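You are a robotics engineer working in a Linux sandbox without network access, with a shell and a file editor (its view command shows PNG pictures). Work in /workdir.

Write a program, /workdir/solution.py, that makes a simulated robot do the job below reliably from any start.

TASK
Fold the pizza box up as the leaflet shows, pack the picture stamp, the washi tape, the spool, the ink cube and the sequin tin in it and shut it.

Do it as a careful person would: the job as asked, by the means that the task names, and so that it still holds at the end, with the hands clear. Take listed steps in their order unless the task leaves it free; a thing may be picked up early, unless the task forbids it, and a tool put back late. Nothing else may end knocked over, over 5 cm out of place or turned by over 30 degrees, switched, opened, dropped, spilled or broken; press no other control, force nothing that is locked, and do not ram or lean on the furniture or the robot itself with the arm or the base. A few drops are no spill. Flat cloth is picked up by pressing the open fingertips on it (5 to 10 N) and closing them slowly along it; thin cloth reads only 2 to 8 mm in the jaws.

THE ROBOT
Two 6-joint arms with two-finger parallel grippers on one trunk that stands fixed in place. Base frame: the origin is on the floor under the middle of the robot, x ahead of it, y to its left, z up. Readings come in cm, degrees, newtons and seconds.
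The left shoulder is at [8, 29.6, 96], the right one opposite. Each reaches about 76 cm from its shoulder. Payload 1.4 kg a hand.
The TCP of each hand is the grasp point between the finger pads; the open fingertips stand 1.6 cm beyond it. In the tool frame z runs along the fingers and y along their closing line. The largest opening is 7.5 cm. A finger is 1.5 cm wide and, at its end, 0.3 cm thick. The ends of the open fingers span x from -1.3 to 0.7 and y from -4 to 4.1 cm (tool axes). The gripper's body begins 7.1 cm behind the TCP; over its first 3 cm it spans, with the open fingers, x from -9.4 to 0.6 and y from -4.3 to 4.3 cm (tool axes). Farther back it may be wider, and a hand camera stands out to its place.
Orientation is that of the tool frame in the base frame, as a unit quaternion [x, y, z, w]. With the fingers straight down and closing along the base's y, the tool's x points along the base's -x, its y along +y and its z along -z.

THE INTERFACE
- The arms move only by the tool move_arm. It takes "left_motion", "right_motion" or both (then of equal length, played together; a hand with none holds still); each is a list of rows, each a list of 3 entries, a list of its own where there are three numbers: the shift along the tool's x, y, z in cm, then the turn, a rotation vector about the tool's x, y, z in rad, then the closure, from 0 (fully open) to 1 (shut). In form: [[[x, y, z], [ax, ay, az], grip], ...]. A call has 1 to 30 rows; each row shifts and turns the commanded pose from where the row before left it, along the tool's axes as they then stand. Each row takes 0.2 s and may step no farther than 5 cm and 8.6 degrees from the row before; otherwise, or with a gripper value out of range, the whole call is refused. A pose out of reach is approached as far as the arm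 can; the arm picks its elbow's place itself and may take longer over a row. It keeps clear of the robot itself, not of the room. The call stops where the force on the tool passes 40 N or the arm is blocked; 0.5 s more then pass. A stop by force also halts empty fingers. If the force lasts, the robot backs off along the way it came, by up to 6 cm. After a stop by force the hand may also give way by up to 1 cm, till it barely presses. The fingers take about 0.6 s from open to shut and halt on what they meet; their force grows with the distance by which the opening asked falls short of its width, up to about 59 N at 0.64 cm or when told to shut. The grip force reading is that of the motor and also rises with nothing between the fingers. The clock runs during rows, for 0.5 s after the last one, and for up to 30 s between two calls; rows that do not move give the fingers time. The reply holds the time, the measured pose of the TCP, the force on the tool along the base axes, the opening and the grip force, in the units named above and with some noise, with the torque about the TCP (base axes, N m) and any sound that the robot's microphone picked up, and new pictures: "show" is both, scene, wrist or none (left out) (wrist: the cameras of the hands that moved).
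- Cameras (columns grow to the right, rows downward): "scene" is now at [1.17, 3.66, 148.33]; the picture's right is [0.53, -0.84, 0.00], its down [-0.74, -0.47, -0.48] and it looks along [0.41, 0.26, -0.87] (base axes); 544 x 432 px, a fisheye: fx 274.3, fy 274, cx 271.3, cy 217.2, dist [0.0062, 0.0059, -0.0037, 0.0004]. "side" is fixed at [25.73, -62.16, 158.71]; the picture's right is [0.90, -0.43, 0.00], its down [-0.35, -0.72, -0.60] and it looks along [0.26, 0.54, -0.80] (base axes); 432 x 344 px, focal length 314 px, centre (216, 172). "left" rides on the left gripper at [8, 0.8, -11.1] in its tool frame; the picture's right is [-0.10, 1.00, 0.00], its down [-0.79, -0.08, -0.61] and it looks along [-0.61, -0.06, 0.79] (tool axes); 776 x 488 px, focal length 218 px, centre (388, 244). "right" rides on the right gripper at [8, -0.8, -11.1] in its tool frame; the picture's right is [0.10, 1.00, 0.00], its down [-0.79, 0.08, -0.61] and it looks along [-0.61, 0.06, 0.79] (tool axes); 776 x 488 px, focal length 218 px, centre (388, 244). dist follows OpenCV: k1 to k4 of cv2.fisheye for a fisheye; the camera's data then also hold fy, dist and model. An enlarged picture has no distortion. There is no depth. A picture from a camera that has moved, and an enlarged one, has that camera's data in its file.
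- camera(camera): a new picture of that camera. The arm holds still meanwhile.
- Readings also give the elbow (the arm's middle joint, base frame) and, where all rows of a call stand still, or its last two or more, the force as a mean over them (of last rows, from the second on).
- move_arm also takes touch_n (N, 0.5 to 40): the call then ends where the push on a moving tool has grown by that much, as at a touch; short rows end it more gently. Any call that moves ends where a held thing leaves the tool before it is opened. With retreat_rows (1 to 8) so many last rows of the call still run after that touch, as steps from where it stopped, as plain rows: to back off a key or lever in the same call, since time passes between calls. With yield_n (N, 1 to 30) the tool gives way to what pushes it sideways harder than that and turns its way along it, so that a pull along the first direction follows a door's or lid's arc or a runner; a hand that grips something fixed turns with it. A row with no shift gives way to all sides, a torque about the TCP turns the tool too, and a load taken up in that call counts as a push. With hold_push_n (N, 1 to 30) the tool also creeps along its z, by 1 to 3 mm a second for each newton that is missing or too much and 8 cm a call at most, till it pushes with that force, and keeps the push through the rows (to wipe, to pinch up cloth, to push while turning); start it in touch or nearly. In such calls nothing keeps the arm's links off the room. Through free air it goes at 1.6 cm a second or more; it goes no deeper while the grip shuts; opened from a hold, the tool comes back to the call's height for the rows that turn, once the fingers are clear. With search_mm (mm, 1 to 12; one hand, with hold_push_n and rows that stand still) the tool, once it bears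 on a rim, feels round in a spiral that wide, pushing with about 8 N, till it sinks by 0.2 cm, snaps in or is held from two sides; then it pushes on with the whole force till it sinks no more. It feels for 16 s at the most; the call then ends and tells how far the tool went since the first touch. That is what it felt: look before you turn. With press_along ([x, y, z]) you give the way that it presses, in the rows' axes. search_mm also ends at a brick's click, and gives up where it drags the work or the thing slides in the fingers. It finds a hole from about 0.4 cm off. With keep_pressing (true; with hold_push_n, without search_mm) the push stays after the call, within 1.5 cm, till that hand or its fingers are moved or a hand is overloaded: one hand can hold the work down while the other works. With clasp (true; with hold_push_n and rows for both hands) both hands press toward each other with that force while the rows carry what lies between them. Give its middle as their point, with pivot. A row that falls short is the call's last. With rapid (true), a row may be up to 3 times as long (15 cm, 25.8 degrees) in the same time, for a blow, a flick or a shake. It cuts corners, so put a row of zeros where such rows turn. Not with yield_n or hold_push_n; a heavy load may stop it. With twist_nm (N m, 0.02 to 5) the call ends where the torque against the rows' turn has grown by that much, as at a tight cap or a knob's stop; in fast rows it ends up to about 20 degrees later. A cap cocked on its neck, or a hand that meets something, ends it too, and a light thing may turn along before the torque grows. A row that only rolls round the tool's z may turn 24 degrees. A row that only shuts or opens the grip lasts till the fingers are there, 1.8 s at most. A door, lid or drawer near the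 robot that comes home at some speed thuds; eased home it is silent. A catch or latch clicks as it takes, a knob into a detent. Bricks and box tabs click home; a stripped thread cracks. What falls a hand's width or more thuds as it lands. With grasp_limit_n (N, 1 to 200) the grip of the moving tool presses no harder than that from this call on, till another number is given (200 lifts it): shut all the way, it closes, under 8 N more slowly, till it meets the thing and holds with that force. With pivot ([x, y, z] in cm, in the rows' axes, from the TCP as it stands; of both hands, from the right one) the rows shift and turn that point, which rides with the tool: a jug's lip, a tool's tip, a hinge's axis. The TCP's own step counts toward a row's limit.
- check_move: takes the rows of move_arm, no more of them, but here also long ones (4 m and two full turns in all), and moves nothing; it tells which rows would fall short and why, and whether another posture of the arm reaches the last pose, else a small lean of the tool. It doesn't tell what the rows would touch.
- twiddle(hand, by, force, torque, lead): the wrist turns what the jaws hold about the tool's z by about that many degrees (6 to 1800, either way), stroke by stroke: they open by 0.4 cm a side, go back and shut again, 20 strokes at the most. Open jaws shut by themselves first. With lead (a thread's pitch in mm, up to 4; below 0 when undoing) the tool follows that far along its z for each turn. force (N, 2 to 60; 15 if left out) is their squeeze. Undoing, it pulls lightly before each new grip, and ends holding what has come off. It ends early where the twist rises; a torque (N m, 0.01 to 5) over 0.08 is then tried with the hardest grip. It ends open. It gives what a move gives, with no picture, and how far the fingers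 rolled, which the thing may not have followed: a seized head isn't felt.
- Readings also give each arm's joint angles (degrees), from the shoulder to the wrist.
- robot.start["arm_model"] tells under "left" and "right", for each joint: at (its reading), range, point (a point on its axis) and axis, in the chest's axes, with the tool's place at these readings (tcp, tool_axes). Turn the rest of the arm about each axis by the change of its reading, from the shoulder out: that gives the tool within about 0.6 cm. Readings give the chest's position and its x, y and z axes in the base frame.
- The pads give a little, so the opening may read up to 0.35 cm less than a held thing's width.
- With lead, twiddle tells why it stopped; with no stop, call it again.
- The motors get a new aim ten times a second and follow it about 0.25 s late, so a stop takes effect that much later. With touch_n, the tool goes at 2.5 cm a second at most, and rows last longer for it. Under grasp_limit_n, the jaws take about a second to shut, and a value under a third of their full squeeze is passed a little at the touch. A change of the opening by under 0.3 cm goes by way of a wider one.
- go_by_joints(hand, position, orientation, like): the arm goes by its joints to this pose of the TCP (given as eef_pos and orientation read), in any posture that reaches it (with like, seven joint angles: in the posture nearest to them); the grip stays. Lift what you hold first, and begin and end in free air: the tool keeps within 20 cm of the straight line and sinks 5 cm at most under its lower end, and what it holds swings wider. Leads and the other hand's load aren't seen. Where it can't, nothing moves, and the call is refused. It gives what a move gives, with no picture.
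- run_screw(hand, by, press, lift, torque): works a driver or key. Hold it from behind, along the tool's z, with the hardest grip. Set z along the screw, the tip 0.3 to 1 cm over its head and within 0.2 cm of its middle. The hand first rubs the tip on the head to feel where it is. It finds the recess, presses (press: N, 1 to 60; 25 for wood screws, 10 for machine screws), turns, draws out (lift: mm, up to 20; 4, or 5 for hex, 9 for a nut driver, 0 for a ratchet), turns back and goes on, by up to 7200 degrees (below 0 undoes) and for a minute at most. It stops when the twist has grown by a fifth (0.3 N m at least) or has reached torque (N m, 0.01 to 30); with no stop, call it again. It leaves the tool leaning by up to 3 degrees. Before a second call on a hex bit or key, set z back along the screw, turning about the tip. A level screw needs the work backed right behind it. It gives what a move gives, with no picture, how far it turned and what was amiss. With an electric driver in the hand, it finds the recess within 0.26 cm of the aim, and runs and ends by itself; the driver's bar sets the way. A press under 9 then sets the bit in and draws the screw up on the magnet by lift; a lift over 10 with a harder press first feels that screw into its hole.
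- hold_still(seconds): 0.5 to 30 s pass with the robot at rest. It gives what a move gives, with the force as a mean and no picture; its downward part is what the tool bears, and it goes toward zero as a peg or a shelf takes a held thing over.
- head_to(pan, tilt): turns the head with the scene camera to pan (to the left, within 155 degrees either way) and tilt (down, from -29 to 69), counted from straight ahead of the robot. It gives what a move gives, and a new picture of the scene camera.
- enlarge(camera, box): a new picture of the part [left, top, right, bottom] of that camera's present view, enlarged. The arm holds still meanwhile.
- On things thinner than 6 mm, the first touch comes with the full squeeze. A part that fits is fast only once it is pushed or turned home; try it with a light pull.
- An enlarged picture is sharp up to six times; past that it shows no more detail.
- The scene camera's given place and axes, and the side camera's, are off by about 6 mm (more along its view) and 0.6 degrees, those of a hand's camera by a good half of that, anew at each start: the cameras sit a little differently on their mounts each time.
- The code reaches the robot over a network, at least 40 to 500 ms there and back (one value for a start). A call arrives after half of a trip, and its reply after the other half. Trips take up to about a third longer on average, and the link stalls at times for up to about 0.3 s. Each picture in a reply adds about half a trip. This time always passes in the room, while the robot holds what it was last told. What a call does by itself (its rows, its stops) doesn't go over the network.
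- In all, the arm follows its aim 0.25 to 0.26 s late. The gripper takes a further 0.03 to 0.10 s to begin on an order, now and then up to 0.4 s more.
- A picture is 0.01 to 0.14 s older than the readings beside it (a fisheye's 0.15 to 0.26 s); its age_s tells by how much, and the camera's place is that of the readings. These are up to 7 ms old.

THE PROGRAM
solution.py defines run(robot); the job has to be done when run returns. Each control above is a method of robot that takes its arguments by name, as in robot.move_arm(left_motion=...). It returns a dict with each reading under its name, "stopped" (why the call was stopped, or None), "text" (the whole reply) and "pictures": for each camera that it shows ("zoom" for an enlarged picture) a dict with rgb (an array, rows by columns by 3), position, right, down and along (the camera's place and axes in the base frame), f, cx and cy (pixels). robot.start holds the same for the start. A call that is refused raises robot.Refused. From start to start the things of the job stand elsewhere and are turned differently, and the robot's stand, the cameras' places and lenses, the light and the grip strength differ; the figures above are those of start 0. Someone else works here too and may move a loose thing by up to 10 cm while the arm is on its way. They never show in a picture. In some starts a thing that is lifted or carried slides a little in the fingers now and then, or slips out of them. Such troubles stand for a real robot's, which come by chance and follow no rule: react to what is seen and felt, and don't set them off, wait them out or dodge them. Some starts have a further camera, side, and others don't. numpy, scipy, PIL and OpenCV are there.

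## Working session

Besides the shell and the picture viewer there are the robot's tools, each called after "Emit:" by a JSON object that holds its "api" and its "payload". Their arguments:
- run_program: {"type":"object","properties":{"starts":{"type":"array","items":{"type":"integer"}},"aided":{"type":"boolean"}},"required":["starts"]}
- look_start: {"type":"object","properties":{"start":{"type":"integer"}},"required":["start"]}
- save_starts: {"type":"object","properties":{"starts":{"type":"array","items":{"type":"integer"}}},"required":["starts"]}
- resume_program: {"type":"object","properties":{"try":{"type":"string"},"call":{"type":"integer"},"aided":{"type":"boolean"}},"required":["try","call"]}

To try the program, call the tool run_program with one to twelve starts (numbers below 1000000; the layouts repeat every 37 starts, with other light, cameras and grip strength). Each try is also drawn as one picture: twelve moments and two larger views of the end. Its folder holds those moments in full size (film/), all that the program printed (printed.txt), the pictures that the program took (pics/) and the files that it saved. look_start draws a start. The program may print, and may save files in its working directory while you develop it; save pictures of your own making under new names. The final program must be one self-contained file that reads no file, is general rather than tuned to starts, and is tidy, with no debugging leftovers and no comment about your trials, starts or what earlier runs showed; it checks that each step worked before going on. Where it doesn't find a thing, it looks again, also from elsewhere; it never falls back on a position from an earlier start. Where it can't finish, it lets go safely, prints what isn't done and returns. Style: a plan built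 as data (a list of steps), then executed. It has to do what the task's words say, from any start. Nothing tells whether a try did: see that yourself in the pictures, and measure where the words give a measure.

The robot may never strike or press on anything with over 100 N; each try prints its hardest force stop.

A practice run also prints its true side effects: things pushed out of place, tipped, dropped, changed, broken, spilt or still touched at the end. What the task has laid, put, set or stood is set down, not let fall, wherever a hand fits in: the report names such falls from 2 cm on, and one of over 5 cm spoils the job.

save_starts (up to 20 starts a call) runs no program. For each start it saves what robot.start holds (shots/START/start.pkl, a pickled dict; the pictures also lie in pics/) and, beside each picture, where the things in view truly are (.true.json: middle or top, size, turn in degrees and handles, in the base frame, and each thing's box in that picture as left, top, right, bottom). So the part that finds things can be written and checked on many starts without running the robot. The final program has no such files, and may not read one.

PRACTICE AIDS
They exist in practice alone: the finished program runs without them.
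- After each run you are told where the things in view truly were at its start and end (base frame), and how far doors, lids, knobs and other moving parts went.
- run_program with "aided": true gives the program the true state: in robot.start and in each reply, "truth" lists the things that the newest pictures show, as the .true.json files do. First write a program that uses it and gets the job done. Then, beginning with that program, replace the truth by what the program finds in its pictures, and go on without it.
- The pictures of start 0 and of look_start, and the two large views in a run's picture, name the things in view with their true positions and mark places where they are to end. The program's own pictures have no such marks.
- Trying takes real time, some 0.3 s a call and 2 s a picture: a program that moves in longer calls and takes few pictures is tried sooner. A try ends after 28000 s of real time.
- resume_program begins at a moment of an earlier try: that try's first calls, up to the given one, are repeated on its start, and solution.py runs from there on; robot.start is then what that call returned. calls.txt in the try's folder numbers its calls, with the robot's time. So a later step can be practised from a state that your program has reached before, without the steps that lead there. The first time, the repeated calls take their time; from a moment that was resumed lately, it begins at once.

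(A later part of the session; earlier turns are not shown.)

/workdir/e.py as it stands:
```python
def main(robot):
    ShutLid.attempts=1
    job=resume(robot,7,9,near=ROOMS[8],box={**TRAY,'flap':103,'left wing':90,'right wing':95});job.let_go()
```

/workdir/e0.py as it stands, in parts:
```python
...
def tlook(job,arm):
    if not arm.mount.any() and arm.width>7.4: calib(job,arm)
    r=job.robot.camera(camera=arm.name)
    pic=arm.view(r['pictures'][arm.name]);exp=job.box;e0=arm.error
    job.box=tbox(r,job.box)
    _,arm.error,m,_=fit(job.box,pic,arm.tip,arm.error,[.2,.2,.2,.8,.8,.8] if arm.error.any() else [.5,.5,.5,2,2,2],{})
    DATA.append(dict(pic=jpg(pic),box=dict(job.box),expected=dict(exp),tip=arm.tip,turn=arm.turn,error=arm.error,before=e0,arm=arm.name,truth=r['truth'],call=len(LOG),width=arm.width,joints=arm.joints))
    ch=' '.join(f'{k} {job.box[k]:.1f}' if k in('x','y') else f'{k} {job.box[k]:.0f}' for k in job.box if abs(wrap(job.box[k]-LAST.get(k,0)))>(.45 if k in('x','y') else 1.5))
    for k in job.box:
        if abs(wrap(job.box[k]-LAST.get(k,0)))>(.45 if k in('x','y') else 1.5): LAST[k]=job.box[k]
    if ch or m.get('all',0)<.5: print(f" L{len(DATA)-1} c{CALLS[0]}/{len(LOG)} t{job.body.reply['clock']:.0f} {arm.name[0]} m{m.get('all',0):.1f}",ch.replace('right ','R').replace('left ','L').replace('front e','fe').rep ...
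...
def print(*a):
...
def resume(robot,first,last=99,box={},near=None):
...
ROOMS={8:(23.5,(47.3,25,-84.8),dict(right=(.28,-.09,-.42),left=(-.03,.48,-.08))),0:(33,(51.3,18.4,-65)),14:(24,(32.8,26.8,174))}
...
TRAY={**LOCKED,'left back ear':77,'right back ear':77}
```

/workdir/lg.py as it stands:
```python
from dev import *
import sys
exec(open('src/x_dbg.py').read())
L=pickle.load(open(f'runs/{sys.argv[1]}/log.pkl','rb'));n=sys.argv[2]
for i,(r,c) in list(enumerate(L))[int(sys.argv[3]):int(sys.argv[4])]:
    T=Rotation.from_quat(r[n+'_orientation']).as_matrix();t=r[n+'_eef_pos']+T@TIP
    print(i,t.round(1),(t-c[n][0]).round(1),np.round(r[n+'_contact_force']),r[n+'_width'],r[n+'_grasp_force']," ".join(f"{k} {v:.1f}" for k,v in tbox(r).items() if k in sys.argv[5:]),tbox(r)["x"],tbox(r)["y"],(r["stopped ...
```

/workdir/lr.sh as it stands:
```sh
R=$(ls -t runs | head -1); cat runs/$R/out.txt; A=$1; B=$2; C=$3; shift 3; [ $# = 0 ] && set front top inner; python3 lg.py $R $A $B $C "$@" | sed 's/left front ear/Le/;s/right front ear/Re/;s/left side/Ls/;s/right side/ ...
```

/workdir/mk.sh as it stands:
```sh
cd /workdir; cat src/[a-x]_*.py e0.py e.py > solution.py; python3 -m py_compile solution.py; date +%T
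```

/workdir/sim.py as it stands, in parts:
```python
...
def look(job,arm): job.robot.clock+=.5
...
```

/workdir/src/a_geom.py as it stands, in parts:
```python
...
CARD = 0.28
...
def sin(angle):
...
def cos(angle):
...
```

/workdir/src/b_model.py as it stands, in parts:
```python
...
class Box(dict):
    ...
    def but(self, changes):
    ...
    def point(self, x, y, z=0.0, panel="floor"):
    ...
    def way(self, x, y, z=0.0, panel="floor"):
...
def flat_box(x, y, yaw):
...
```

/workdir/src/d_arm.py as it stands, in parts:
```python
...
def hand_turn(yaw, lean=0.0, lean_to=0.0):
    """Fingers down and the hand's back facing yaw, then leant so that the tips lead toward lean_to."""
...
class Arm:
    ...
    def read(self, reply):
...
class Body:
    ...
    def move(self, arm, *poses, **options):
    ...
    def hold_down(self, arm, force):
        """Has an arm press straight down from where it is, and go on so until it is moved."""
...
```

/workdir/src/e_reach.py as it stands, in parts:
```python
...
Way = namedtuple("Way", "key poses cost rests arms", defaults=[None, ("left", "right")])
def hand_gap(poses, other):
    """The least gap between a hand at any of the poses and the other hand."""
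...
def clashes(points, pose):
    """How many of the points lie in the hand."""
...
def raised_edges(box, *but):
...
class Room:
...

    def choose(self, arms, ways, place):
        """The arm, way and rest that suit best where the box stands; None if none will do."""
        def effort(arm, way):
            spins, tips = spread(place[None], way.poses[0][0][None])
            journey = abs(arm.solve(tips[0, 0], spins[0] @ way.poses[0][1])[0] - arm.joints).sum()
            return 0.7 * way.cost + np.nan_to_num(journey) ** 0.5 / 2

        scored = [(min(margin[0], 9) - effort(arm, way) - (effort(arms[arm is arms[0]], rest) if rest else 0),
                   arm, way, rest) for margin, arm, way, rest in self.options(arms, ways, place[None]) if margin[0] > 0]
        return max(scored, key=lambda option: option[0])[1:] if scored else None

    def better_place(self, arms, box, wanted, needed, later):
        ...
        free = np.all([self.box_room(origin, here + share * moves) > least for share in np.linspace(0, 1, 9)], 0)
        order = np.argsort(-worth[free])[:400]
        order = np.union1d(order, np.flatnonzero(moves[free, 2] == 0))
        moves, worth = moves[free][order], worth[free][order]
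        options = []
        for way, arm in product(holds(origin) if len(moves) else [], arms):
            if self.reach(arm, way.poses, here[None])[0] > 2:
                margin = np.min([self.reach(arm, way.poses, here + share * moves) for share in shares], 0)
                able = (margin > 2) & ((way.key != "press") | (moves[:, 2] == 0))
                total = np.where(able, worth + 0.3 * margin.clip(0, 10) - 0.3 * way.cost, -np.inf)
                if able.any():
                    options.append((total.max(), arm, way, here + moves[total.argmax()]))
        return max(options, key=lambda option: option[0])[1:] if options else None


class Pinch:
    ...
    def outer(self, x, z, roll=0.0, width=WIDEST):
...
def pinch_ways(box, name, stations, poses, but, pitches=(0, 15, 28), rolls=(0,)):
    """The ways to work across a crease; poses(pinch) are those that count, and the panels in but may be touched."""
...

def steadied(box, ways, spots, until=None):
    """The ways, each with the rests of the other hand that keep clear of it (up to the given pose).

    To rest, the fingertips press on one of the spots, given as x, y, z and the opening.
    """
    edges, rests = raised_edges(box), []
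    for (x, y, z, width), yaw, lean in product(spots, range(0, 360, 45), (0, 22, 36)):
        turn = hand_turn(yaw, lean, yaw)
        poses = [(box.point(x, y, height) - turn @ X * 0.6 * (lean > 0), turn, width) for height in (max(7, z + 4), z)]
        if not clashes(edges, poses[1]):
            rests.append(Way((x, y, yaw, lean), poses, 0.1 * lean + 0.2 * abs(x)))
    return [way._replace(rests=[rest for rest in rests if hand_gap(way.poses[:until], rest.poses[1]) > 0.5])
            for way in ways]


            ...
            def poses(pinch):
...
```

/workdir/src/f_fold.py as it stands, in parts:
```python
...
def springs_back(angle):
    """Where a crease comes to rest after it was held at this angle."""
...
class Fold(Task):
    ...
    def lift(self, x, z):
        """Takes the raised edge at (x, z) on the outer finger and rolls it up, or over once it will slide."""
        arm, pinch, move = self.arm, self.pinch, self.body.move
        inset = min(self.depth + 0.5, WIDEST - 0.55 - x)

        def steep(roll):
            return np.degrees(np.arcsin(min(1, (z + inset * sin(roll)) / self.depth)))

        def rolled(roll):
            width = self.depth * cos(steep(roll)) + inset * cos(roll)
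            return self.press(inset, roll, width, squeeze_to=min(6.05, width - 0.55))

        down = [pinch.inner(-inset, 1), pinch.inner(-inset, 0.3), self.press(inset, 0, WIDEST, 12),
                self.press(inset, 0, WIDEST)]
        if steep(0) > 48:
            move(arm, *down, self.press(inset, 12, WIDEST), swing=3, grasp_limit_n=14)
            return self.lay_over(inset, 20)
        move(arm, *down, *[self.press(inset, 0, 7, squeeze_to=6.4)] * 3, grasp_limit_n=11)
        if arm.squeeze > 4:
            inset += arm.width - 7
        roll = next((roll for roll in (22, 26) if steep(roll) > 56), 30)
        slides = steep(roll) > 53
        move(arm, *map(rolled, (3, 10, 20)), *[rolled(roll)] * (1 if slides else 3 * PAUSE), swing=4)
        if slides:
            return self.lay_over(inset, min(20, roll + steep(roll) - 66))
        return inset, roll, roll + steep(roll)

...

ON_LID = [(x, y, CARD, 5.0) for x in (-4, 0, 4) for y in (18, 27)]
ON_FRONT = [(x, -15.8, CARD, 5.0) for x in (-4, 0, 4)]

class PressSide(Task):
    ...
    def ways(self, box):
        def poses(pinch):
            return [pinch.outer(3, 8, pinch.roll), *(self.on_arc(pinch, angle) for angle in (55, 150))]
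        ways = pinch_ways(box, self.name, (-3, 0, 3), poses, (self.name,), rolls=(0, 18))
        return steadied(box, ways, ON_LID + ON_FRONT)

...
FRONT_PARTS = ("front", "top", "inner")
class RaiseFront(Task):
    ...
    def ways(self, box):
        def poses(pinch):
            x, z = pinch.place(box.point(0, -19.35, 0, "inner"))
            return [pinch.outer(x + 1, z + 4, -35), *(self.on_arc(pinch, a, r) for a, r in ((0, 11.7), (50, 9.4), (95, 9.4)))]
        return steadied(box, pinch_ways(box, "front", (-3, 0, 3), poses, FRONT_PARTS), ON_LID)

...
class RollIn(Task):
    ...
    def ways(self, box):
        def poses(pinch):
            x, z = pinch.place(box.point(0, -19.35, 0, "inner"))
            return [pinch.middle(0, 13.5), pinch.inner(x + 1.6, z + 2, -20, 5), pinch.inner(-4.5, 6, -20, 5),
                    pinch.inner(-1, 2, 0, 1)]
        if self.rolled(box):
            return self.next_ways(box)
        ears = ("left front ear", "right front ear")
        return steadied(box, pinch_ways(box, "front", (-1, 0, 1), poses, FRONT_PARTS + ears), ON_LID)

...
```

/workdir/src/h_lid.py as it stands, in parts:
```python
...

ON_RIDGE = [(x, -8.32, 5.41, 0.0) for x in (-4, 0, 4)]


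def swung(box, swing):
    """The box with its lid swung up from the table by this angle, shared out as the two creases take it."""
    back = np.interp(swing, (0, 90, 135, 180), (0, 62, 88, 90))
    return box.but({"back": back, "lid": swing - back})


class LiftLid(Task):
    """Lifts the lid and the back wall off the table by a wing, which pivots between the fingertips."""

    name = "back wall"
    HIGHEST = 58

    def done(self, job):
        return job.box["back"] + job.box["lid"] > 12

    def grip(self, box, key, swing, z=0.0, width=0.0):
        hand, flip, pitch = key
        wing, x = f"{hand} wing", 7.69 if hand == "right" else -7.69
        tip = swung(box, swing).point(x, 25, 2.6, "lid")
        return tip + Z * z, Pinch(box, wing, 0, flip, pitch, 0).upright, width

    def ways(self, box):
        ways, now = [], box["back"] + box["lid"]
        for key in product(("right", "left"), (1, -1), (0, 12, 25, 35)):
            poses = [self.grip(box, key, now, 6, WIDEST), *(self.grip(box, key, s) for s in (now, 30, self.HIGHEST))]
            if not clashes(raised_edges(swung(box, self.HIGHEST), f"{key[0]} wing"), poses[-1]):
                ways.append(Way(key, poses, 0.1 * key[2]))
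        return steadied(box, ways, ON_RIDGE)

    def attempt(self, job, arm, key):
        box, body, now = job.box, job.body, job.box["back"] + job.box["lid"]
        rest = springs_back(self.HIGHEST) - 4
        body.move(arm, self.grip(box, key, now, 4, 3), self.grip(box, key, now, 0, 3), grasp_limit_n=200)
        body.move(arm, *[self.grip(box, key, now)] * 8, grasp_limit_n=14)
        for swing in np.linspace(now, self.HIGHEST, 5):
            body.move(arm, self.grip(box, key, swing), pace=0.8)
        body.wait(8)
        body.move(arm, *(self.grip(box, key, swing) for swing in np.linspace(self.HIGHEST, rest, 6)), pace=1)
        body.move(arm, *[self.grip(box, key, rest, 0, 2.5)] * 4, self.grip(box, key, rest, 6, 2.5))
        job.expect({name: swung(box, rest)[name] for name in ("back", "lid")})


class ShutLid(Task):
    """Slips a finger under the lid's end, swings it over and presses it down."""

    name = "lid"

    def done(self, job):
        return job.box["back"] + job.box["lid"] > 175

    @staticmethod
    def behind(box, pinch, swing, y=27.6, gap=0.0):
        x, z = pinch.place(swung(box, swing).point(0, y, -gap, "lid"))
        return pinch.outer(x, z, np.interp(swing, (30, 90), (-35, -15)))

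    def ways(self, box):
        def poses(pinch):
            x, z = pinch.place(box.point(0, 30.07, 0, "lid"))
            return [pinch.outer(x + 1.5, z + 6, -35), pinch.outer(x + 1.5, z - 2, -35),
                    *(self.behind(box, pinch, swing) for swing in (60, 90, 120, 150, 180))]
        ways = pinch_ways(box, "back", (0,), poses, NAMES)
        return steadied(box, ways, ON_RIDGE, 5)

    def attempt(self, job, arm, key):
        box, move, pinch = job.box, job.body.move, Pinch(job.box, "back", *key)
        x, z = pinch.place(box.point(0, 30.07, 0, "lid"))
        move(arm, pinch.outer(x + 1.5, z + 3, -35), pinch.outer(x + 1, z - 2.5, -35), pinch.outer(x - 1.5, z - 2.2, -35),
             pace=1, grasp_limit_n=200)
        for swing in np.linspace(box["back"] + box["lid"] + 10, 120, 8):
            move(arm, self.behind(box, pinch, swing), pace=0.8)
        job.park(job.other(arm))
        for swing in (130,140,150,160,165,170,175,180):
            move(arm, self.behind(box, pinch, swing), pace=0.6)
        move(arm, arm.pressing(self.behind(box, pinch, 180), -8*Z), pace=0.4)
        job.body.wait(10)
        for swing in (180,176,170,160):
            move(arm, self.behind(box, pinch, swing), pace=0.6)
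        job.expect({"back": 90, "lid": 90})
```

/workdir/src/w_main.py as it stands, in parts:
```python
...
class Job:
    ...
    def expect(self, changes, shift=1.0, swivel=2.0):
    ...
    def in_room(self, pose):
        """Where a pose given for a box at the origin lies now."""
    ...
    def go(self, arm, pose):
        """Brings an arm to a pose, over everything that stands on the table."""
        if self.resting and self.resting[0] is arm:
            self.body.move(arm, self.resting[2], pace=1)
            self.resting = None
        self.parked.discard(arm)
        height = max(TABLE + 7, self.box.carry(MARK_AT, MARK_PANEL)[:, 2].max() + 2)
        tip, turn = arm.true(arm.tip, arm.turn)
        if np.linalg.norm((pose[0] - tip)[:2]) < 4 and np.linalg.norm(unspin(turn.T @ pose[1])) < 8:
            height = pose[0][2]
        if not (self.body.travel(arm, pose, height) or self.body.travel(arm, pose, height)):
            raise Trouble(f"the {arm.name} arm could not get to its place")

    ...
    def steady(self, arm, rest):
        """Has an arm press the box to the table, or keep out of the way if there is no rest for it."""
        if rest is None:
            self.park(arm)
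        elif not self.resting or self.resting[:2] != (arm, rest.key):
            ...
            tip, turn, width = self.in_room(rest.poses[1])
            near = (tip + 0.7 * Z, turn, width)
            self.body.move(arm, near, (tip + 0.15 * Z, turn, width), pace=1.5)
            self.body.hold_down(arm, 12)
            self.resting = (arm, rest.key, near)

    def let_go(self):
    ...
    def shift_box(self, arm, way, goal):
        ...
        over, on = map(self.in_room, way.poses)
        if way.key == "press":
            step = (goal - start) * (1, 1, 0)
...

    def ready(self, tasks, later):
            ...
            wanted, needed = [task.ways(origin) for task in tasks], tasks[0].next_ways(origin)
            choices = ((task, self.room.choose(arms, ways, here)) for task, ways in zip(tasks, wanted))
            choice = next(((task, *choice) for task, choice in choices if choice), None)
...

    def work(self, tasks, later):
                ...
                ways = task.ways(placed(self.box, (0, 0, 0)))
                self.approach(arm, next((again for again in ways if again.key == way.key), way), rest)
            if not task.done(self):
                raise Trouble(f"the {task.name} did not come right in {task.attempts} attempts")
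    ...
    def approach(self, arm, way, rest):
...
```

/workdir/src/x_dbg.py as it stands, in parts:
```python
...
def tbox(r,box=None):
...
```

View /workdir/pics/m.png

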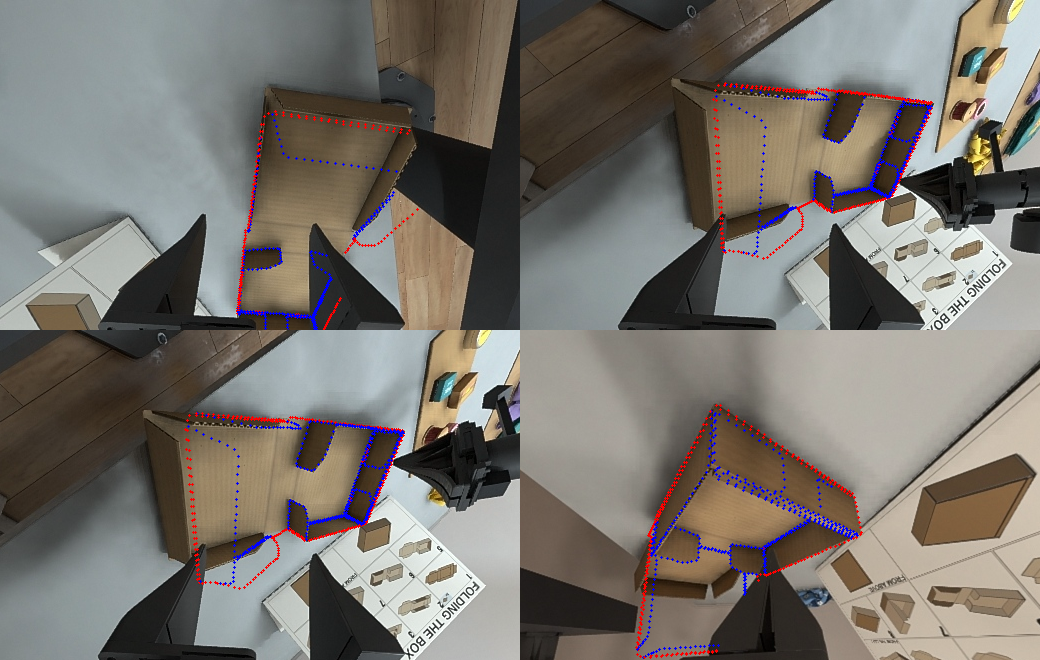

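View /workdir/runs/070_start8/film.png

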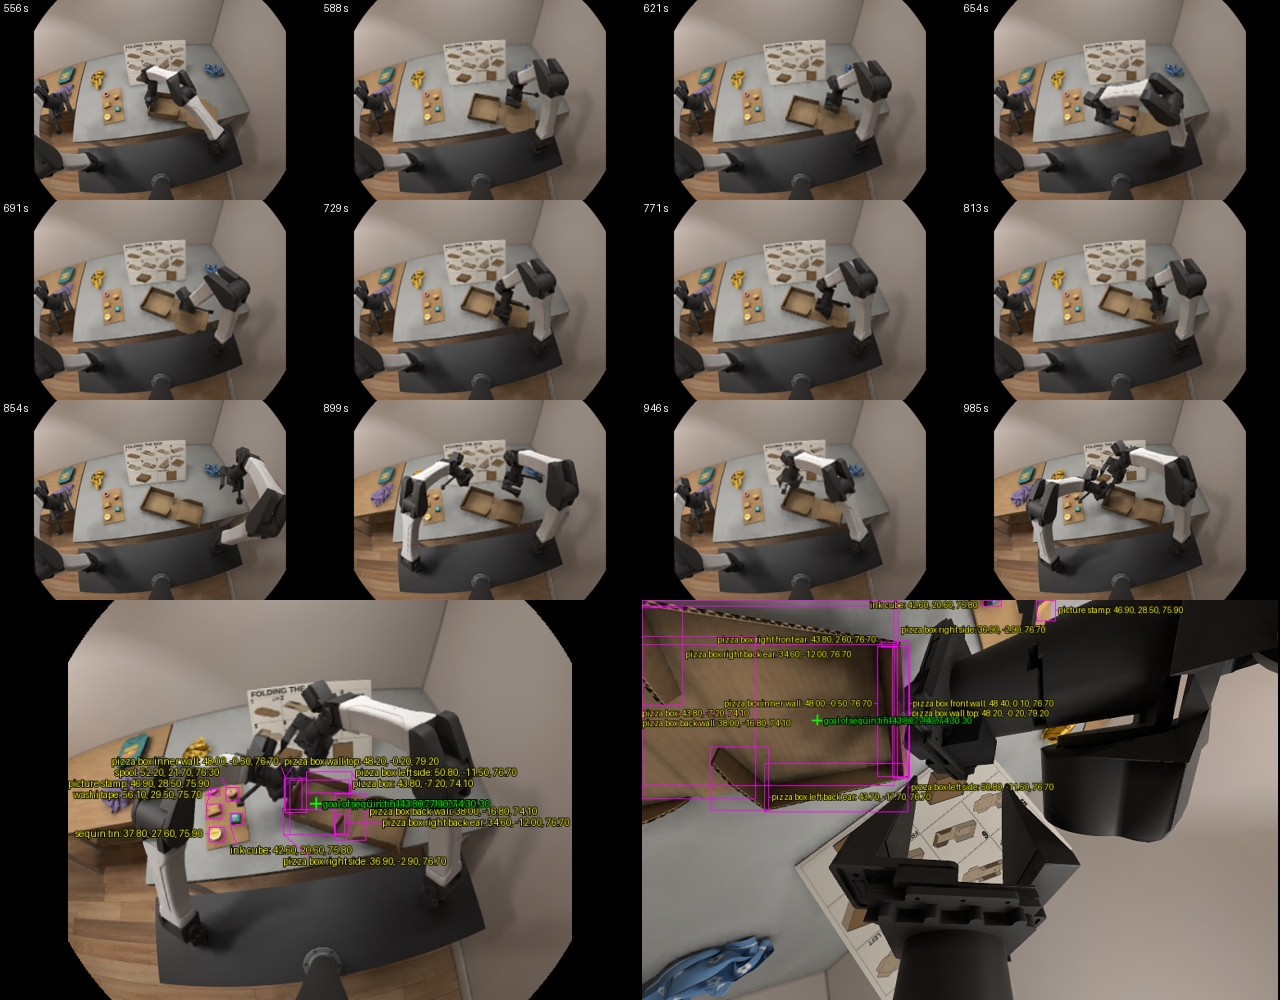

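```bash
cd /workdir && python3 - <<'E'
s=open('src/h_lid.py').read()
s=s.replace("np.interp(swing, (0, 90, 135, 180), (0, 62, 88, 90))","np.interp(swing, (20, 90, 135, 180), (0, 62, 88, 90))")
s=s.replace('''        tip = swung(box, swing).point(x, 25, 2.6, "lid")
''','''        tip = self.lifted(box, swing).point(x, 25, 2.6, "lid")
''').replace("raised_edges(swung(box, self.HIGHEST)","raised_edges(self.lifted(box, self.HIGHEST)")
s=s.replace('''    def grip(self, box, key, swing''','''    @staticmethod
    def lifted(box, swing):
        return box.but({"back": max(0, swing - 42), "lid": min(swing, 42)})

    def grip(self, box, key, swing''')
s=s.replace("HIGHEST = 58","HIGHEST = 50").replace('job.box["lid"] > 12','job.box["lid"] > 6').replace("rest = springs_back(self.HIGHEST) - 4","rest = 15").replace('''job.expect({name: swung(box, rest)[name] for name in ("back", "lid")})''','''job.expect({"back": 0, "lid": rest})''')
s=s.replace('''        for swing in np.linspace(now, self.HIGHEST, 5):
            body.move(arm, self.grip(box, key, swing), pace=0.8)
''','''        body.move(arm, *(self.grip(box, key, swing) for swing in np.linspace(now, self.HIGHEST, 7)), pace=0.8)
''')
s=s.replace('''        move(arm, pinch.outer(x + 1.5, z + 3, -35), pinch.outer(x + 1, z - 2.5, -35), pinch.outer(x - 1.5, z - 2.2, -35),
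             pace=1, grasp_limit_n=200)''','''        low = max(0.1 - CARD, z - 2.3)
        move(arm, pinch.outer(x + 1.5, z + 3, -35), pinch.outer(x + 1, low, -35), pinch.outer(x - 1.4, low, -35),
             pace=1, grasp_limit_n=200)''').replace("pinch.outer(x + 1.5, z - 2, -35)","pinch.outer(x + 1.5, max(0, z - 2), -35)")
s=s.replace("pace=0.8)\n        job.park","pace=0.8, show='scene')\n        job.park").replace("pace=0.6)","pace=0.6, show='scene')")
open('src/h_lid.py','w').write(s)
s=open('src/w_main.py').read()
s=s.replace('''                self.approach(arm, next((again for again in ways if again.key == way.key), way), rest)
''','''                self.go(arm, self.in_room(next((again for again in ways if again.key == way.key), way).poses[0]))
                self.look(arm)
''').replace("self.room.choose(arms, ways, here))","self.room.choose(arms, ways, here, self.resting))")
open('src/w_main.py','w').write(s)
s=open('src/e_reach.py').read()
s=s.replace("def choose(self, arms, ways, place):","def choose(self, arms, ways, place, resting=None):")
s=s.replace('''        def effort(arm, way):
''','''        def effort(arm, way):
            if resting and resting[:2] == (arm, way.key):
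                return -3
''')
open('src/e_reach.py','w').write(s)
s=open('e0.py').read()
s=s.replace("    job.box=tbox(r,job.box)\n","    job.box=tbox(r,job.box)\n    if job.body.clicks or job.box['flap']>80: job.box=tbox(job.robot.camera(camera='scene'),job.box)\n")
open('e0.py','w').write(s)
s=open('lg.py').read()
s=s.replace("for i,(r,c)","B=flat_box(0,0,0)\nfor i,(r,c)").replace("    T=Rot","    B=tbox(r,B);T=Rot").replace("tbox(r)","B")
open('lg.py','w').write(s)
E
sh mk.sh
```

```text
18:11:15
```

Emit:
{"api": "resume_program", "payload": {"try": "069_start8", "call": 396, "aided": true}}

```text
start 8: the program ran to its end; ended at 968 s after 45 calls; force stops 0; side effects: swap box roll is still touched; picture: runs/071_start8/film.png
truly, at the start (base frame, cm): pizza box middle [39.3, -10.4, 74.1], turned 179.0 degrees; picture stamp middle [46.9, 28.5, 75.9], turned -79.0 degrees; pizza box inside top [39.3, -10.6, 74.3], turned 179.0 degrees; washi tape middle [56.1, 29.5, 75.7], turned -85.0 degrees; spool middle [52.2, 21.7, 76.3], turned -85.0 degrees; ink cube middle [42.6, 20.6, 75.8], turned -94.0 degrees; sequin tin middle [37.8, 27.6, 75.9], turned -85.0 degrees; pizza box right side middle [28.6, -10.2, 74.1], turned to -0.0 degrees (shut 90.0, open 0.0); pizza box right front ear middle [28.9, 1.1, 74.1], turned to -0.0 degrees (shut 90.0, open 0.0); pizza box front wall middle [39.6, 0.8, 74.1], turned to -0.0 degrees (shut 90.0, open 0.0); pizza box wall top middle [39.6, 3.7, 74.1], turned to -0.0 degrees (shut 90.0, open 0.0); pizza box right back ear middle [28.4, -21.4, 74.1], turned to 0.0 degrees (shut 90.0, open 0.0); pizza box inner wall middle [39.7, 6.6, 74.1], turned to -0.0 degrees (shut 90.0, open 0.0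); pizza box back wall middle [39.1, -21.6, 74.1], turned to -0.0 degrees (shut 90.0, open 0.0); pizza box left side middle [50.0, -10.6, 74.1], turned to -0.0 degrees (shut 90.0, open 0.0); pizza box left front ear middle [50.3, 0.6, 74.1], turned to -0.0 degrees (shut 90.0, open 0.0)
truly, at the end (base frame, cm): pizza box middle [43.8, -6.3, 74.2], turned 148.0 degrees; picture stamp middle [46.9, 28.5, 75.9], turned -79.0 degrees; pizza box inside top [43.7, -6.4, 74.3], turned 148.0 degrees; washi tape middle [56.1, 29.5, 75.7], turned -85.0 degrees; spool middle [52.2, 21.7, 76.3], turned -85.0 degrees; ink cube middle [42.6, 20.6, 75.8], turned -94.0 degrees; sequin tin middle [37.8, 27.6, 75.9], turned -85.0 degrees; pizza box wall top middle [48.2, 0.8, 79.3], turned to 89.9 degrees (shut 90.0, open 0.0); pizza box inner wall middle [48.0, 0.5, 76.7], turned to 89.3 degrees (shut 90.0, open 0.0); pizza box front wall middle [48.4, 1.1, 76.7], turned to 89.7 degrees (shut 90.0, open 0.0); pizza box right front ear middle [43.8, 3.6, 76.7], turned to 89.6 degrees (shut 90.0, open 0.0); pizza box left lid wing middle [38.4, -29.2, 76.3], turned to 89.7 degrees (shut 90.0, open 0.0); pizza box left side middle [50.7, -10.6, 76.8], turned to 89.3 degrees (shut 90.0, open 0.0); pizza box right side middle [36.9, -1.9, 76.8], turned to 89.4 degrees (shut 90.0, open 0.0); pizza box lid flap middle [28.0, -31.2, 76.6], turned to 103.1 degrees (shut 90.0, open 0.0); pizza box lid middle [32.1, -24.8, 74.4], turned to 2.2 degrees (shut 90.0, open 0.0)
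truly, parts that move: pizza box right side turns from 90 (shut) to 0 (open) degrees: -0 at the start, -0 to 89.7 on the way, 89.4 at the end; pizza box right front ear turns from 90 (shut) to 0 (open) degrees: -0 at the start, -0 to 90 on the way, 89.6 at the end; pizza box front wall turns from 90 (shut) to 0 (open) degrees: -0 at the start, -0 to 90.5 on the way, 89.7 at the end; pizza box wall top turns from 90 (shut) to 0 (open) degrees: -0 at the start, -0 to 89.9 on the way, 89.9 at the end; pizza box right back ear turns from 90 (shut) to 0 (open) degrees: 0 at the start, 0 to 77.2 on the way, 77.2 at the end; pizza box inner wall turns from 90 (shut) to 0 (open) degrees: -0 at the start, -0 to 89.9 on the way, 89.3 at the end; pizza box back wall turns from 90 (shut) to 0 (open) degrees: -0 at the start, -0 to -0 on the way, -0 at the end; pizza box left side turns from 90 (shut) to 0 (open) degrees: -0 at the start, -0 to 89.4 on the way, 89.3 at the end
```

```bash
cd /workdir && sh lr.sh right 15 60 back lid flap "left wing" "right wing" | sed 's/left wing/Lw/;s/right wing/Rw/;s/\[[^]]*\] \[[^]]*\] //'
```

```text
 L0 c4/1 t858 l m0.8 x 43.0 y -6.4 yaw 150 front 89 top 89 inner 90 flap 103 Rside 90 Rfear 90 Rbear 77 Rwing 95 Lside 89 Lfear 90 Lbear 77 Lwing 90
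 L3 c27/18 t917 r m0.5 x 43.5 lid 2
 L4 c36/25 t942 r m0.7 yaw 148
TROUBLE the back wall did not come right in 4 attempts
15 [ 0. -1. 1.] 0.27 8.7 back 0.0 lid 11.2 flap 103.2 Rw 0.0 Lw 91.7 43.5 -6.3 
16 [ 0. 1. -3.] 2.44 0.0 back 0.0 lid 2.1 flap 103.1 Rw 0.0 Lw 89.7 43.5 -6.3 
17 [ 0. -0. -1.] 7.51 0.1 back 0.0 lid 2.1 flap 103.1 Rw 0.0 Lw 89.7 43.5 -6.3 
18 [-3. -2. 1.] 3.03 0.0 back 0.0 lid 2.1 flap 103.1 Rw 0.0 Lw 89.7 43.5 -6.3 
19 [0. 1. 0.] 0.24 17.6 back 0.0 lid 2.1 flap 103.1 Rw 0.0 Lw 91.0 43.5 -6.3 
20 [-9. -4. -0.] 0.24 16.7 back 0.0 lid 15.2 flap 103.1 Rw 0.0 Lw 91.4 43.6 -6.2 
21 [-3. -4. 1.] 0.25 16.4 back 0.0 lid 15.3 flap 103.1 Rw 0.0 Lw 91.4 43.7 -6.2 
22 [4. 0. 0.] 0.3 17.2 back 0.0 lid 13.1 flap 103.1 Rw 0.0 Lw 90.8 43.6 -6.3 
23 [ 5. 0. -2.] 2.43 0.0 back 0.0 lid 2.0 flap 103.1 Rw 0.0 Lw 89.7 43.6 -6.3 
24 [ 1. 2. -1.] 7.47 0.1 back 0.0 lid 2.0 flap 103.1 Rw 0.0 Lw 89.7 43.6 -6.3 
25 [-1. -0. 2.] 2.97 0.2 back 0.0 lid 2.0 flap 103.1 Rw 0.0 Lw 89.7 43.7 -6.3 
26 [2. 0. 0.] 0.21 17.7 back 0.0 lid 2.1 flap 103.1 Rw 0.0 Lw 90.7 43.7 -6.3 
27 [-6. -4. -0.] 0.29 16.9 back 0.0 lid 15.1 flap 103.1 Rw 0.0 Lw 91.6 43.7 -6.2 
28 [-2. -4. 0.] 0.29 16.0 back 0.0 lid 15.2 flap 103.1 Rw 0.0 Lw 91.6 43.8 -6.2 
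29 [4. 1. 1.] 0.26 15.7 back 0.0 lid 13.4 flap 103.1 Rw 0.0 Lw 90.9 43.8 -6.3 
30 [ 0. 1. -2.] 2.44 0.0 back 0.0 lid 2.2 flap 103.1 Rw 0.0 Lw 89.7 43.8 -6.3 
31 [ 0. 0. -1.] 7.49 0.1 back 0.0 lid 2.2 flap 103.1 Rw 0.0 Lw 89.7 43.8 -6.3 
```

```bash
cd /workdir && python3 - <<'E'
s=open('src/e_reach.py').read()
a=s.index("def steadied")
s=s[:a]+'''def presses(box, spots, width=5.0, leans=(0, 22, 36)):
    """The ways to press a flat panel to the table with the open fingertips. Poses: over it, on it."""
    edges, ways = raised_edges(box), []
    for (x, y), yaw, lean in product(spots, range(0, 360, 45), leans):
        poses = [(box.point(x, y, z + 0.6 * sin(lean)), hand_turn(yaw, lean, yaw), width) for z in (7, CARD)]
        if not clashes(edges, poses[1]):
            ways.append(Way(("press", x, y, yaw, lean), poses, 0.1 * lean + 0.2 * abs(x)))
    return ways


def clamps(box, pitches):
    """The ways to hold the box by an upright wall. Poses: over it, on it."""
    ways = []
    for name in ("right side", "left side", "front"):
        angle, middle = box[name], 0.33 * (name == "front")
        if 70 < angle < 100 and (name != "front" or box["top"] > 85):
            def poses(pinch):
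                return [pinch.middle(r * cos(angle) - middle, r * sin(angle), angle - 90, 3.4) for r in (7.5, 3.2)]
            ways += [way._replace(key=(name, *way.key))
                     for way in pinch_ways(box, name, (-3, 0, 3), poses, (name, "top", "inner"), pitches)]
    return ways


def steadied(ways, rests, until=None):
    """The ways, each with those rests of the other hand that keep clear of its poses, up to the given one."""
    return [way._replace(rests=[rest for rest in rests if hand_gap(way.poses[:until], rest.poses[1]) > 0.5])
            for way in ways]


def holds(box):
    """The ways to move the box: to press on a flat panel and slide it, or to carry it by a wall."""
    slides = presses(box, ((0, 0), (0, 22), (5, 0), (-5, 0)), 2.0, (0, 25)) if box["top"] < 45 else []
    return [way._replace(cost=way.cost + 6) for way in slides] + clamps(box, (0, 25))


'''
s=s.replace('(way.key != "press")','(way.key[0] != "press")')
open('src/e_reach.py','w').write(s)
s=open('src/f_fold.py').read()
s=s.replace("(x, y, CARD, 5.0)","(x, y)").replace("(x, -15.8, CARD, 5.0)","(x, -15.8)")
s=s.replace("steadied(box, ways, ON_LID + ON_FRONT)","steadied(ways, presses(box, ON_LID + ON_FRONT))")
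s=s.replace('steadied(box, pinch_ways(box, "front", (-3, 0, 3), poses, FRONT_PARTS), ON_LID)','steadied(pinch_ways(box, "front", (-3, 0, 3), poses, FRONT_PARTS), presses(box, ON_LID))')
s=s.replace('steadied(box, pinch_ways(box, "front", (-1, 0, 1), poses, FRONT_PARTS + ears), ON_LID)','steadied(pinch_ways(box, "front", (-1, 0, 1), poses, FRONT_PARTS + ears), presses(box, ON_LID))')
open('src/f_fold.py','w').write(s)
s=open('src/h_lid.py').read()
s=s.replace("ON_RIDGE = [(x, -8.32, 5.41, 0.0) for x in (-4, 0, 4)]\n\n","")
s=s.replace("steadied(box, ways, ON_RIDGE)","steadied(ways, clamps(box, (0, 22, 36)))").replace("steadied(box, ways, ON_RIDGE, 5)","steadied(ways, clamps(box, (0, 22, 36)), 5)")
a=s.index("    @staticmethod\n    def lifted");b=s.index("    def grip(")
s=s[:a]+s[b:]
s=s.replace("self.lifted(","swung(").replace("(20, 90, 135, 180), (0, 62, 88, 90)","(0, 50, 90, 135, 180), (0, 40, 64, 88, 90)")
s=s.replace('job.box["lid"] > 6','job.box["lid"] > 8').replace("rest = 15","rest = 20").replace('''job.expect({"back": 0, "lid": rest})''','''job.expect({"back": rest - 3, "lid": 3})''').replace("grasp_limit_n=14","grasp_limit_n=9").replace("7)), pace=0.8)","7)), pace=0.8, show='scene')")
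open('src/h_lid.py','w').write(s)
s=open('src/w_main.py').read()
s=s.replace('if way.key == "press"','if way.key[0] == "press"')
s=s.replace('''            near = (tip + 0.7 * Z, turn, width)
            self.body.move(arm, near, (tip + 0.15 * Z, turn, width), pace=1.5)
            self.body.hold_down(arm, 12)
            self.resting = (arm, rest.key, near)
''','''            if rest.key[0] == "press":
                leave = [(tip + 0.7 * Z, turn, width)]
                self.body.move(arm, *leave, (tip + 0.15 * Z, turn, width), pace=1.5)
                self.body.hold_down(arm, 12)
            else:
                leave = [(tip, turn, width)] * 3 + [self.in_room(rest.poses[0])]
                self.body.move(arm, *leave[:1:-1], *[(tip, turn, 0)] * 4, pace=1.5, grasp_limit_n=200)
            self.resting = (arm, rest.key, leave)
''').replace("self.body.move(arm, self.resting[2], pace=1)","self.body.move(arm, *self.resting[2], pace=1)")
open('src/w_main.py','w').write(s)
E
sh mk.sh; python3 sim.py 8 14
```

```text
18:18:55
8 cpu 15 clock 741 bad 0 ||lclc|||lc||||
14 cpu 11 clock 694 bad 2 ||lc|||||||
```

Emit:
{"api": "resume_program", "payload": {"try": "069_start8", "call": 396, "aided": true}}

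```text
start 8: the program ran to its end; ended at 965 s after 54 calls; force stops 0; side effects: none; picture: runs/072_start8/film.png
truly, at the start (base frame, cm): pizza box middle [39.3, -10.4, 74.1], turned 179.0 degrees; picture stamp middle [46.9, 28.5, 75.9], turned -79.0 degrees; pizza box inside top [39.3, -10.6, 74.3], turned 179.0 degrees; washi tape middle [56.1, 29.5, 75.7], turned -85.0 degrees; spool middle [52.2, 21.7, 76.3], turned -85.0 degrees; ink cube middle [42.6, 20.6, 75.8], turned -94.0 degrees; sequin tin middle [37.8, 27.6, 75.9], turned -85.0 degrees; pizza box right side middle [28.6, -10.2, 74.1], turned to -0.0 degrees (shut 90.0, open 0.0); pizza box right front ear middle [28.9, 1.1, 74.1], turned to -0.0 degrees (shut 90.0, open 0.0); pizza box front wall middle [39.6, 0.8, 74.1], turned to -0.0 degrees (shut 90.0, open 0.0); pizza box wall top middle [39.6, 3.7, 74.1], turned to -0.0 degrees (shut 90.0, open 0.0); pizza box right back ear middle [28.4, -21.4, 74.1], turned to 0.0 degrees (shut 90.0, open 0.0); pizza box inner wall middle [39.7, 6.6, 74.1], turned to -0.0 degrees (shut 90.0, open 0.0); pizza box back wall middle [39.1, -21.6, 74.1], turned to -0.0 degrees (shut 90.0, open 0.0); pizza box left side middle [50.0, -10.6, 74.1], turned to -0.0 degrees (shut 90.0, open 0.0); pizza box left front ear middle [50.3, 0.6, 74.1], turned to -0.0 degrees (shut 90.0, open 0.0)
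truly, at the end (base frame, cm): pizza box middle [42.9, -6.6, 74.1], turned 149.0 degrees; picture stamp middle [46.9, 28.5, 75.9], turned -79.0 degrees; pizza box inside top [42.9, -6.8, 74.3], turned 149.0 degrees; washi tape middle [56.1, 29.5, 75.7], turned -85.0 degrees; spool middle [52.2, 21.7, 76.3], turned -85.0 degrees; ink cube middle [42.6, 20.6, 75.8], turned -94.0 degrees; sequin tin middle [37.8, 27.6, 75.9], turned -85.0 degrees; pizza box lid flap middle [28.6, -30.9, 81.3], turned to 103.5 degrees (shut 90.0, open 0.0); pizza box left lid wing middle [38.8, -28.9, 79.1], turned to 89.7 degrees (shut 90.0, open 0.0); pizza box lid middle [32.0, -25.2, 77.1], turned to 12.6 degrees (shut 90.0, open 0.0); pizza box right lid wing middle [25.6, -21.1, 79.1], turned to 94.6 degrees (shut 90.0, open 0.0); goods board middle [47.2, 25.1, 74.4], turned -85.0 degrees; pizza box left back ear middle [43.1, -17.0, 76.7], turned to 78.9 degrees (shut 90.0, open 0.0); pizza box back wall middle [37.2, -16.3, 74.4], turned to 5.0 degrees (shut 90.0, open 0.0); pizza box right back ear middle [33.8, -11.6, 76.7], turned to 78.7 degrees (shut 90.0, open 0.0); pizza box left side middle [50.0, -10.8, 76.7], turned to 89.1 degrees (shut 90.0, open 0.0)
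truly, parts that move: pizza box right side turns from 90 (shut) to 0 (open) degrees: -0 at the start, -0 to 89.7 on the way, 89.2 at the end; pizza box right front ear turns from 90 (shut) to 0 (open) degrees: -0 at the start, -0 to 89.6 on the way, 89.6 at the end; pizza box front wall turns from 90 (shut) to 0 (open) degrees: -0 at the start, -0 to 89.4 on the way, 89.4 at the end; pizza box wall top turns from 90 (shut) to 0 (open) degrees: -0 at the start, -0 to 89.3 on the way, 89.2 at the end; pizza box right back ear turns from 90 (shut) to 0 (open) degrees: 0 at the start, 0 to 82.7 on the way, 78.7 at the end; pizza box inner wall turns from 90 (shut) to 0 (open) degrees: -0 at the start, -0 to 90 on the way, 90 at the end; pizza box back wall turns from 90 (shut) to 0 (open) degrees: -0 at the start, -0 to 5 on the way, 5 at the end; pizza box left side turns from 90 (shut) to 0 (open) degrees: -0 at the start, -0 to 89.1 on the way, 89.1 at the end
```

```bash
cd /workdir && sh lr.sh right 3 60 back lid flap "left wing" "right wing" | sed 's/left wing/Lw/;s/right wing/Rw/;s/\[[^]]*\] \[[^]]*\] //'
```

```text
 L0 c4/1 t859 l m0.7 x 43.0 y -6.4 yaw 150 front 89 top 89 inner 90 flap 103 Rside 90 Rfear 90 Rbear 77 Rwing 95 Lside 90 Lfear 90 Lbear 77 Lwing 90
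 L2 c17/10 t892 r m0.5 back 17 lid 12
done raise the back wall
 L5 c53/40 t961 r m0.6 back 90 lid 90 Lbear 79
done shut the lid
3 [-1. 0. 2.] 3.0 0.1 back 0.0 lid -0.0 flap 103.3 Rw 0.0 Lw 89.5 43.0 -6.4 
4 [ 3. 1. -0.] 0.26 11.4 back 0.0 lid -0.0 flap 103.3 Rw 0.0 Lw 91.3 43.0 -6.4 
5 [ 4. -0. -4.] 0.28 11.0 back 0.0 lid 34.4 flap 103.3 Rw 0.0 Lw 89.3 43.9 -7.5 
6 [ 3. -0. -3.] 0.28 10.1 back 0.0 lid 29.6 flap 103.2 Rw 0.0 Lw 90.2 43.8 -7.5 
7 [1. 0. 3.] 0.28 9.9 back 0.0 lid 18.8 flap 103.2 Rw 0.0 Lw 91.3 43.0 -6.8 
8 [-0. -1. -2.] 2.47 0.1 back 0.0 lid 11.6 flap 103.2 Rw 0.0 Lw 89.7 43.0 -6.7 
9 [-1. -0. -0.] 7.5 0.2 back 0.0 lid 11.6 flap 103.2 Rw 0.0 Lw 89.7 43.0 -6.7 
10 [-2. -1. -1.] 7.5 0.0 back 0.0 lid 11.5 flap 103.2 Rw 0.0 Lw 89.7 43.0 -6.7 
11 [-0. 0. -1.] 7.5 0.0 back 0.0 lid 11.5 flap 103.2 Rw 0.0 Lw 89.7 43.0 -6.7 
12 [-0. -0. 0.] 7.5 0.1 back 0.0 lid 11.5 flap 103.2 Rw 0.0 Lw 89.7 42.9 -6.6 
13 [ 2. -2. 1.] 7.5 0.1 back 0.0 lid 11.5 flap 103.2 Rw 94.6 Lw 89.7 42.9 -6.6 
14 [ 2. -2. -1.] 7.5 0.2 back 0.0 lid 12.4 flap 129.7 Rw 94.6 Lw 89.7 42.9 -6.6 
15 [-4. 1. -1.] 7.5 0.2 back 0.0 lid 12.7 flap 103.5 Rw 94.6 Lw 89.7 42.9 -6.6 
16 [ 4. -2. 1.] 7.5 0.1 back 0.0 lid 12.7 flap 103.5 Rw 94.6 Lw 89.7 42.9 -6.6 
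17 [-2. -0. -2.] 7.5 0.1 back 0.0 lid 12.7 flap 103.5 Rw 94.6 Lw 89.7 42.9 -6.6 
18 [-3. -1. -1.] 7.5 0.1 back 5.0 lid 12.7 flap 103.5 Rw 94.6 Lw 89.7 42.9 -6.6 
19 [-4. -1. -1.] 7.5 0.1 back 5.0 lid 12.7 flap 103.5 Rw 94.6 Lw 89.7 42.9 -6.6 
20 [-6. -2. -1.] 7.5 0.0 back 5.0 lid 12.7 flap 103.5 Rw 94.6 Lw 89.7 42.9 -6.6 
21 [-4. -1. -2.] 7.5 0.1 back 5.0 lid 12.7 flap 103.5 Rw 94.6 Lw 89.7 42.9 -6.6 
22 [-5. -3. -2.] 7.5 0.0 back 5.0 lid 12.7 flap 103.5 Rw 94.6 Lw 89.7 42.9 -6.6 
23 [-2. -2. -1.] 7.5 0.0 back 5.0 lid 12.7 flap 103.5 Rw 94.6 Lw 89.7 42.9 -6.6 
24 [-1. -1. 1.] 7.5 0.1 back 5.0 lid 12.7 flap 103.5 Rw 94.6 Lw 89.7 42.9 -6.6 
25 [-5. -3. -1.] 7.5 0.1 back 5.0 lid 12.7 flap 103.5 Rw 94.6 Lw 89.7 42.9 -6.6 
26 [-5. -4. -0.] 7.5 0.0 back 5.0 lid 12.7 flap 103.5 Rw 94.6 Lw 89.7 42.9 -6.6 
27 [-5. -3. -1.] 7.5 0.0 back 5.0 lid 12.7 flap 103.5 Rw 94.6 Lw 89.7 42.9 -6.6 
28 [-7. -3. -0.] 7.5 0.0 back 5.0 lid 12.7 flap 103.5 Rw 94.6 Lw 89.7 42.9 -6.6 
29 [-9. -6. -0.] 7.5 0.1 back 5.0 lid 12.7 flap 103.5 Rw 94.6 Lw 89.7 42.9 -6.6 
30 [0. 0. 1.] 7.5 0.1 back 5.0 lid 12.7 flap 103.5 Rw 94.6 Lw 89.7 42.9 -6.6 
31 [4. 2. 1.] 7.5 0.0 back 5.0 lid 12.7 flap 103.5 Rw 94.6 Lw 89.7 42.9 -6.6 
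32 [-0. -0. 1.] 7.5 0.0 back 5.0 lid 12.7 flap 103.5 Rw 94.6 Lw 89.7 42.9 -6.6 
33 [4. 3. 0.] 7.5 0.1 back 5.0 lid 12.7 flap 103.5 Rw 94.6 Lw 89.7 42.9 -6.6 
34 [1. 0. 0.] 7.5 0.0 back 5.0 lid 12.7 flap 103.5 Rw 94.6 Lw 89.7 42.9 -6.6 
35 [ 0. 0. -0.] 7.5 0.0 back 5.0 lid 12.7 flap 103.5 Rw 94.6 Lw 89.7 42.9 -6.6 
36 [ 0. 0. -1.] 7.5 0.0 back 5.0 lid 12.7 flap 103.5 Rw 94.6 Lw 89.7 42.9 -6.6 
37 [5. 3. 1.] 7.5 0.0 back 5.0 lid 12.7 flap 103.5 Rw 94.6 Lw 89.7 42.9 -6.6 
38 [ 3. 2. -1.] 7.5 0.0 back 5.0 lid 12.7 flap 103.5 Rw 94.6 Lw 89.7 42.9 -6.6 
39 [4. 2. 0.] 7.5 0.0 back 5.0 lid 12.7 flap 103.5 Rw 94.6 Lw 89.7 42.9 -6.6 
40 [ 2. -1. 2.] 7.5 0.0 back 5.0 lid 12.6 flap 103.5 Rw 94.6 Lw 89.7 42.9 -6.6 
```

```bash
cd /workdir && python3 - <<'E'
s=open('src/h_lid.py').read()
s=s.replace("low = max(0.1 - CARD, z - 2.3)","low = max(0.1 - CARD, z - 6)").replace("max(0, z - 2)","max(0, z - 6)")
s=s.replace('np.linspace(box["back"] + box["lid"] + 10, 120, 8)','np.linspace(box["back"] + box["lid"], 120, 8)')
open('src/h_lid.py','w').write(s)
s=open('lg.py').read()
s=s.replace("    print(i,","    if len(sys.argv)>9 and str(B)==globals().get('last'): continue\n    last=str(B);print(i,")
open('lg.py','w').write(s)
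E
cat > e.py <<'E'
def main(robot):
    ShutLid.attempts=1
    job=resume(robot,8,9,near=ROOMS[8],box={**TRAY,'flap':103,'left wing':90,'right wing':95,'back':5,'lid':12});job.let_go()
E
sh mk.sh; sed -n 410,416p runs/072_start8/calls.txt
```

```text
18:27:46
410 890.3 s move_arm
411 892.0 s move_arm
412 892.1 s camera
413 892.3 s camera
414 894.9 s move_arm
415 897.5 s move_arm
416 897.7 s camera
```

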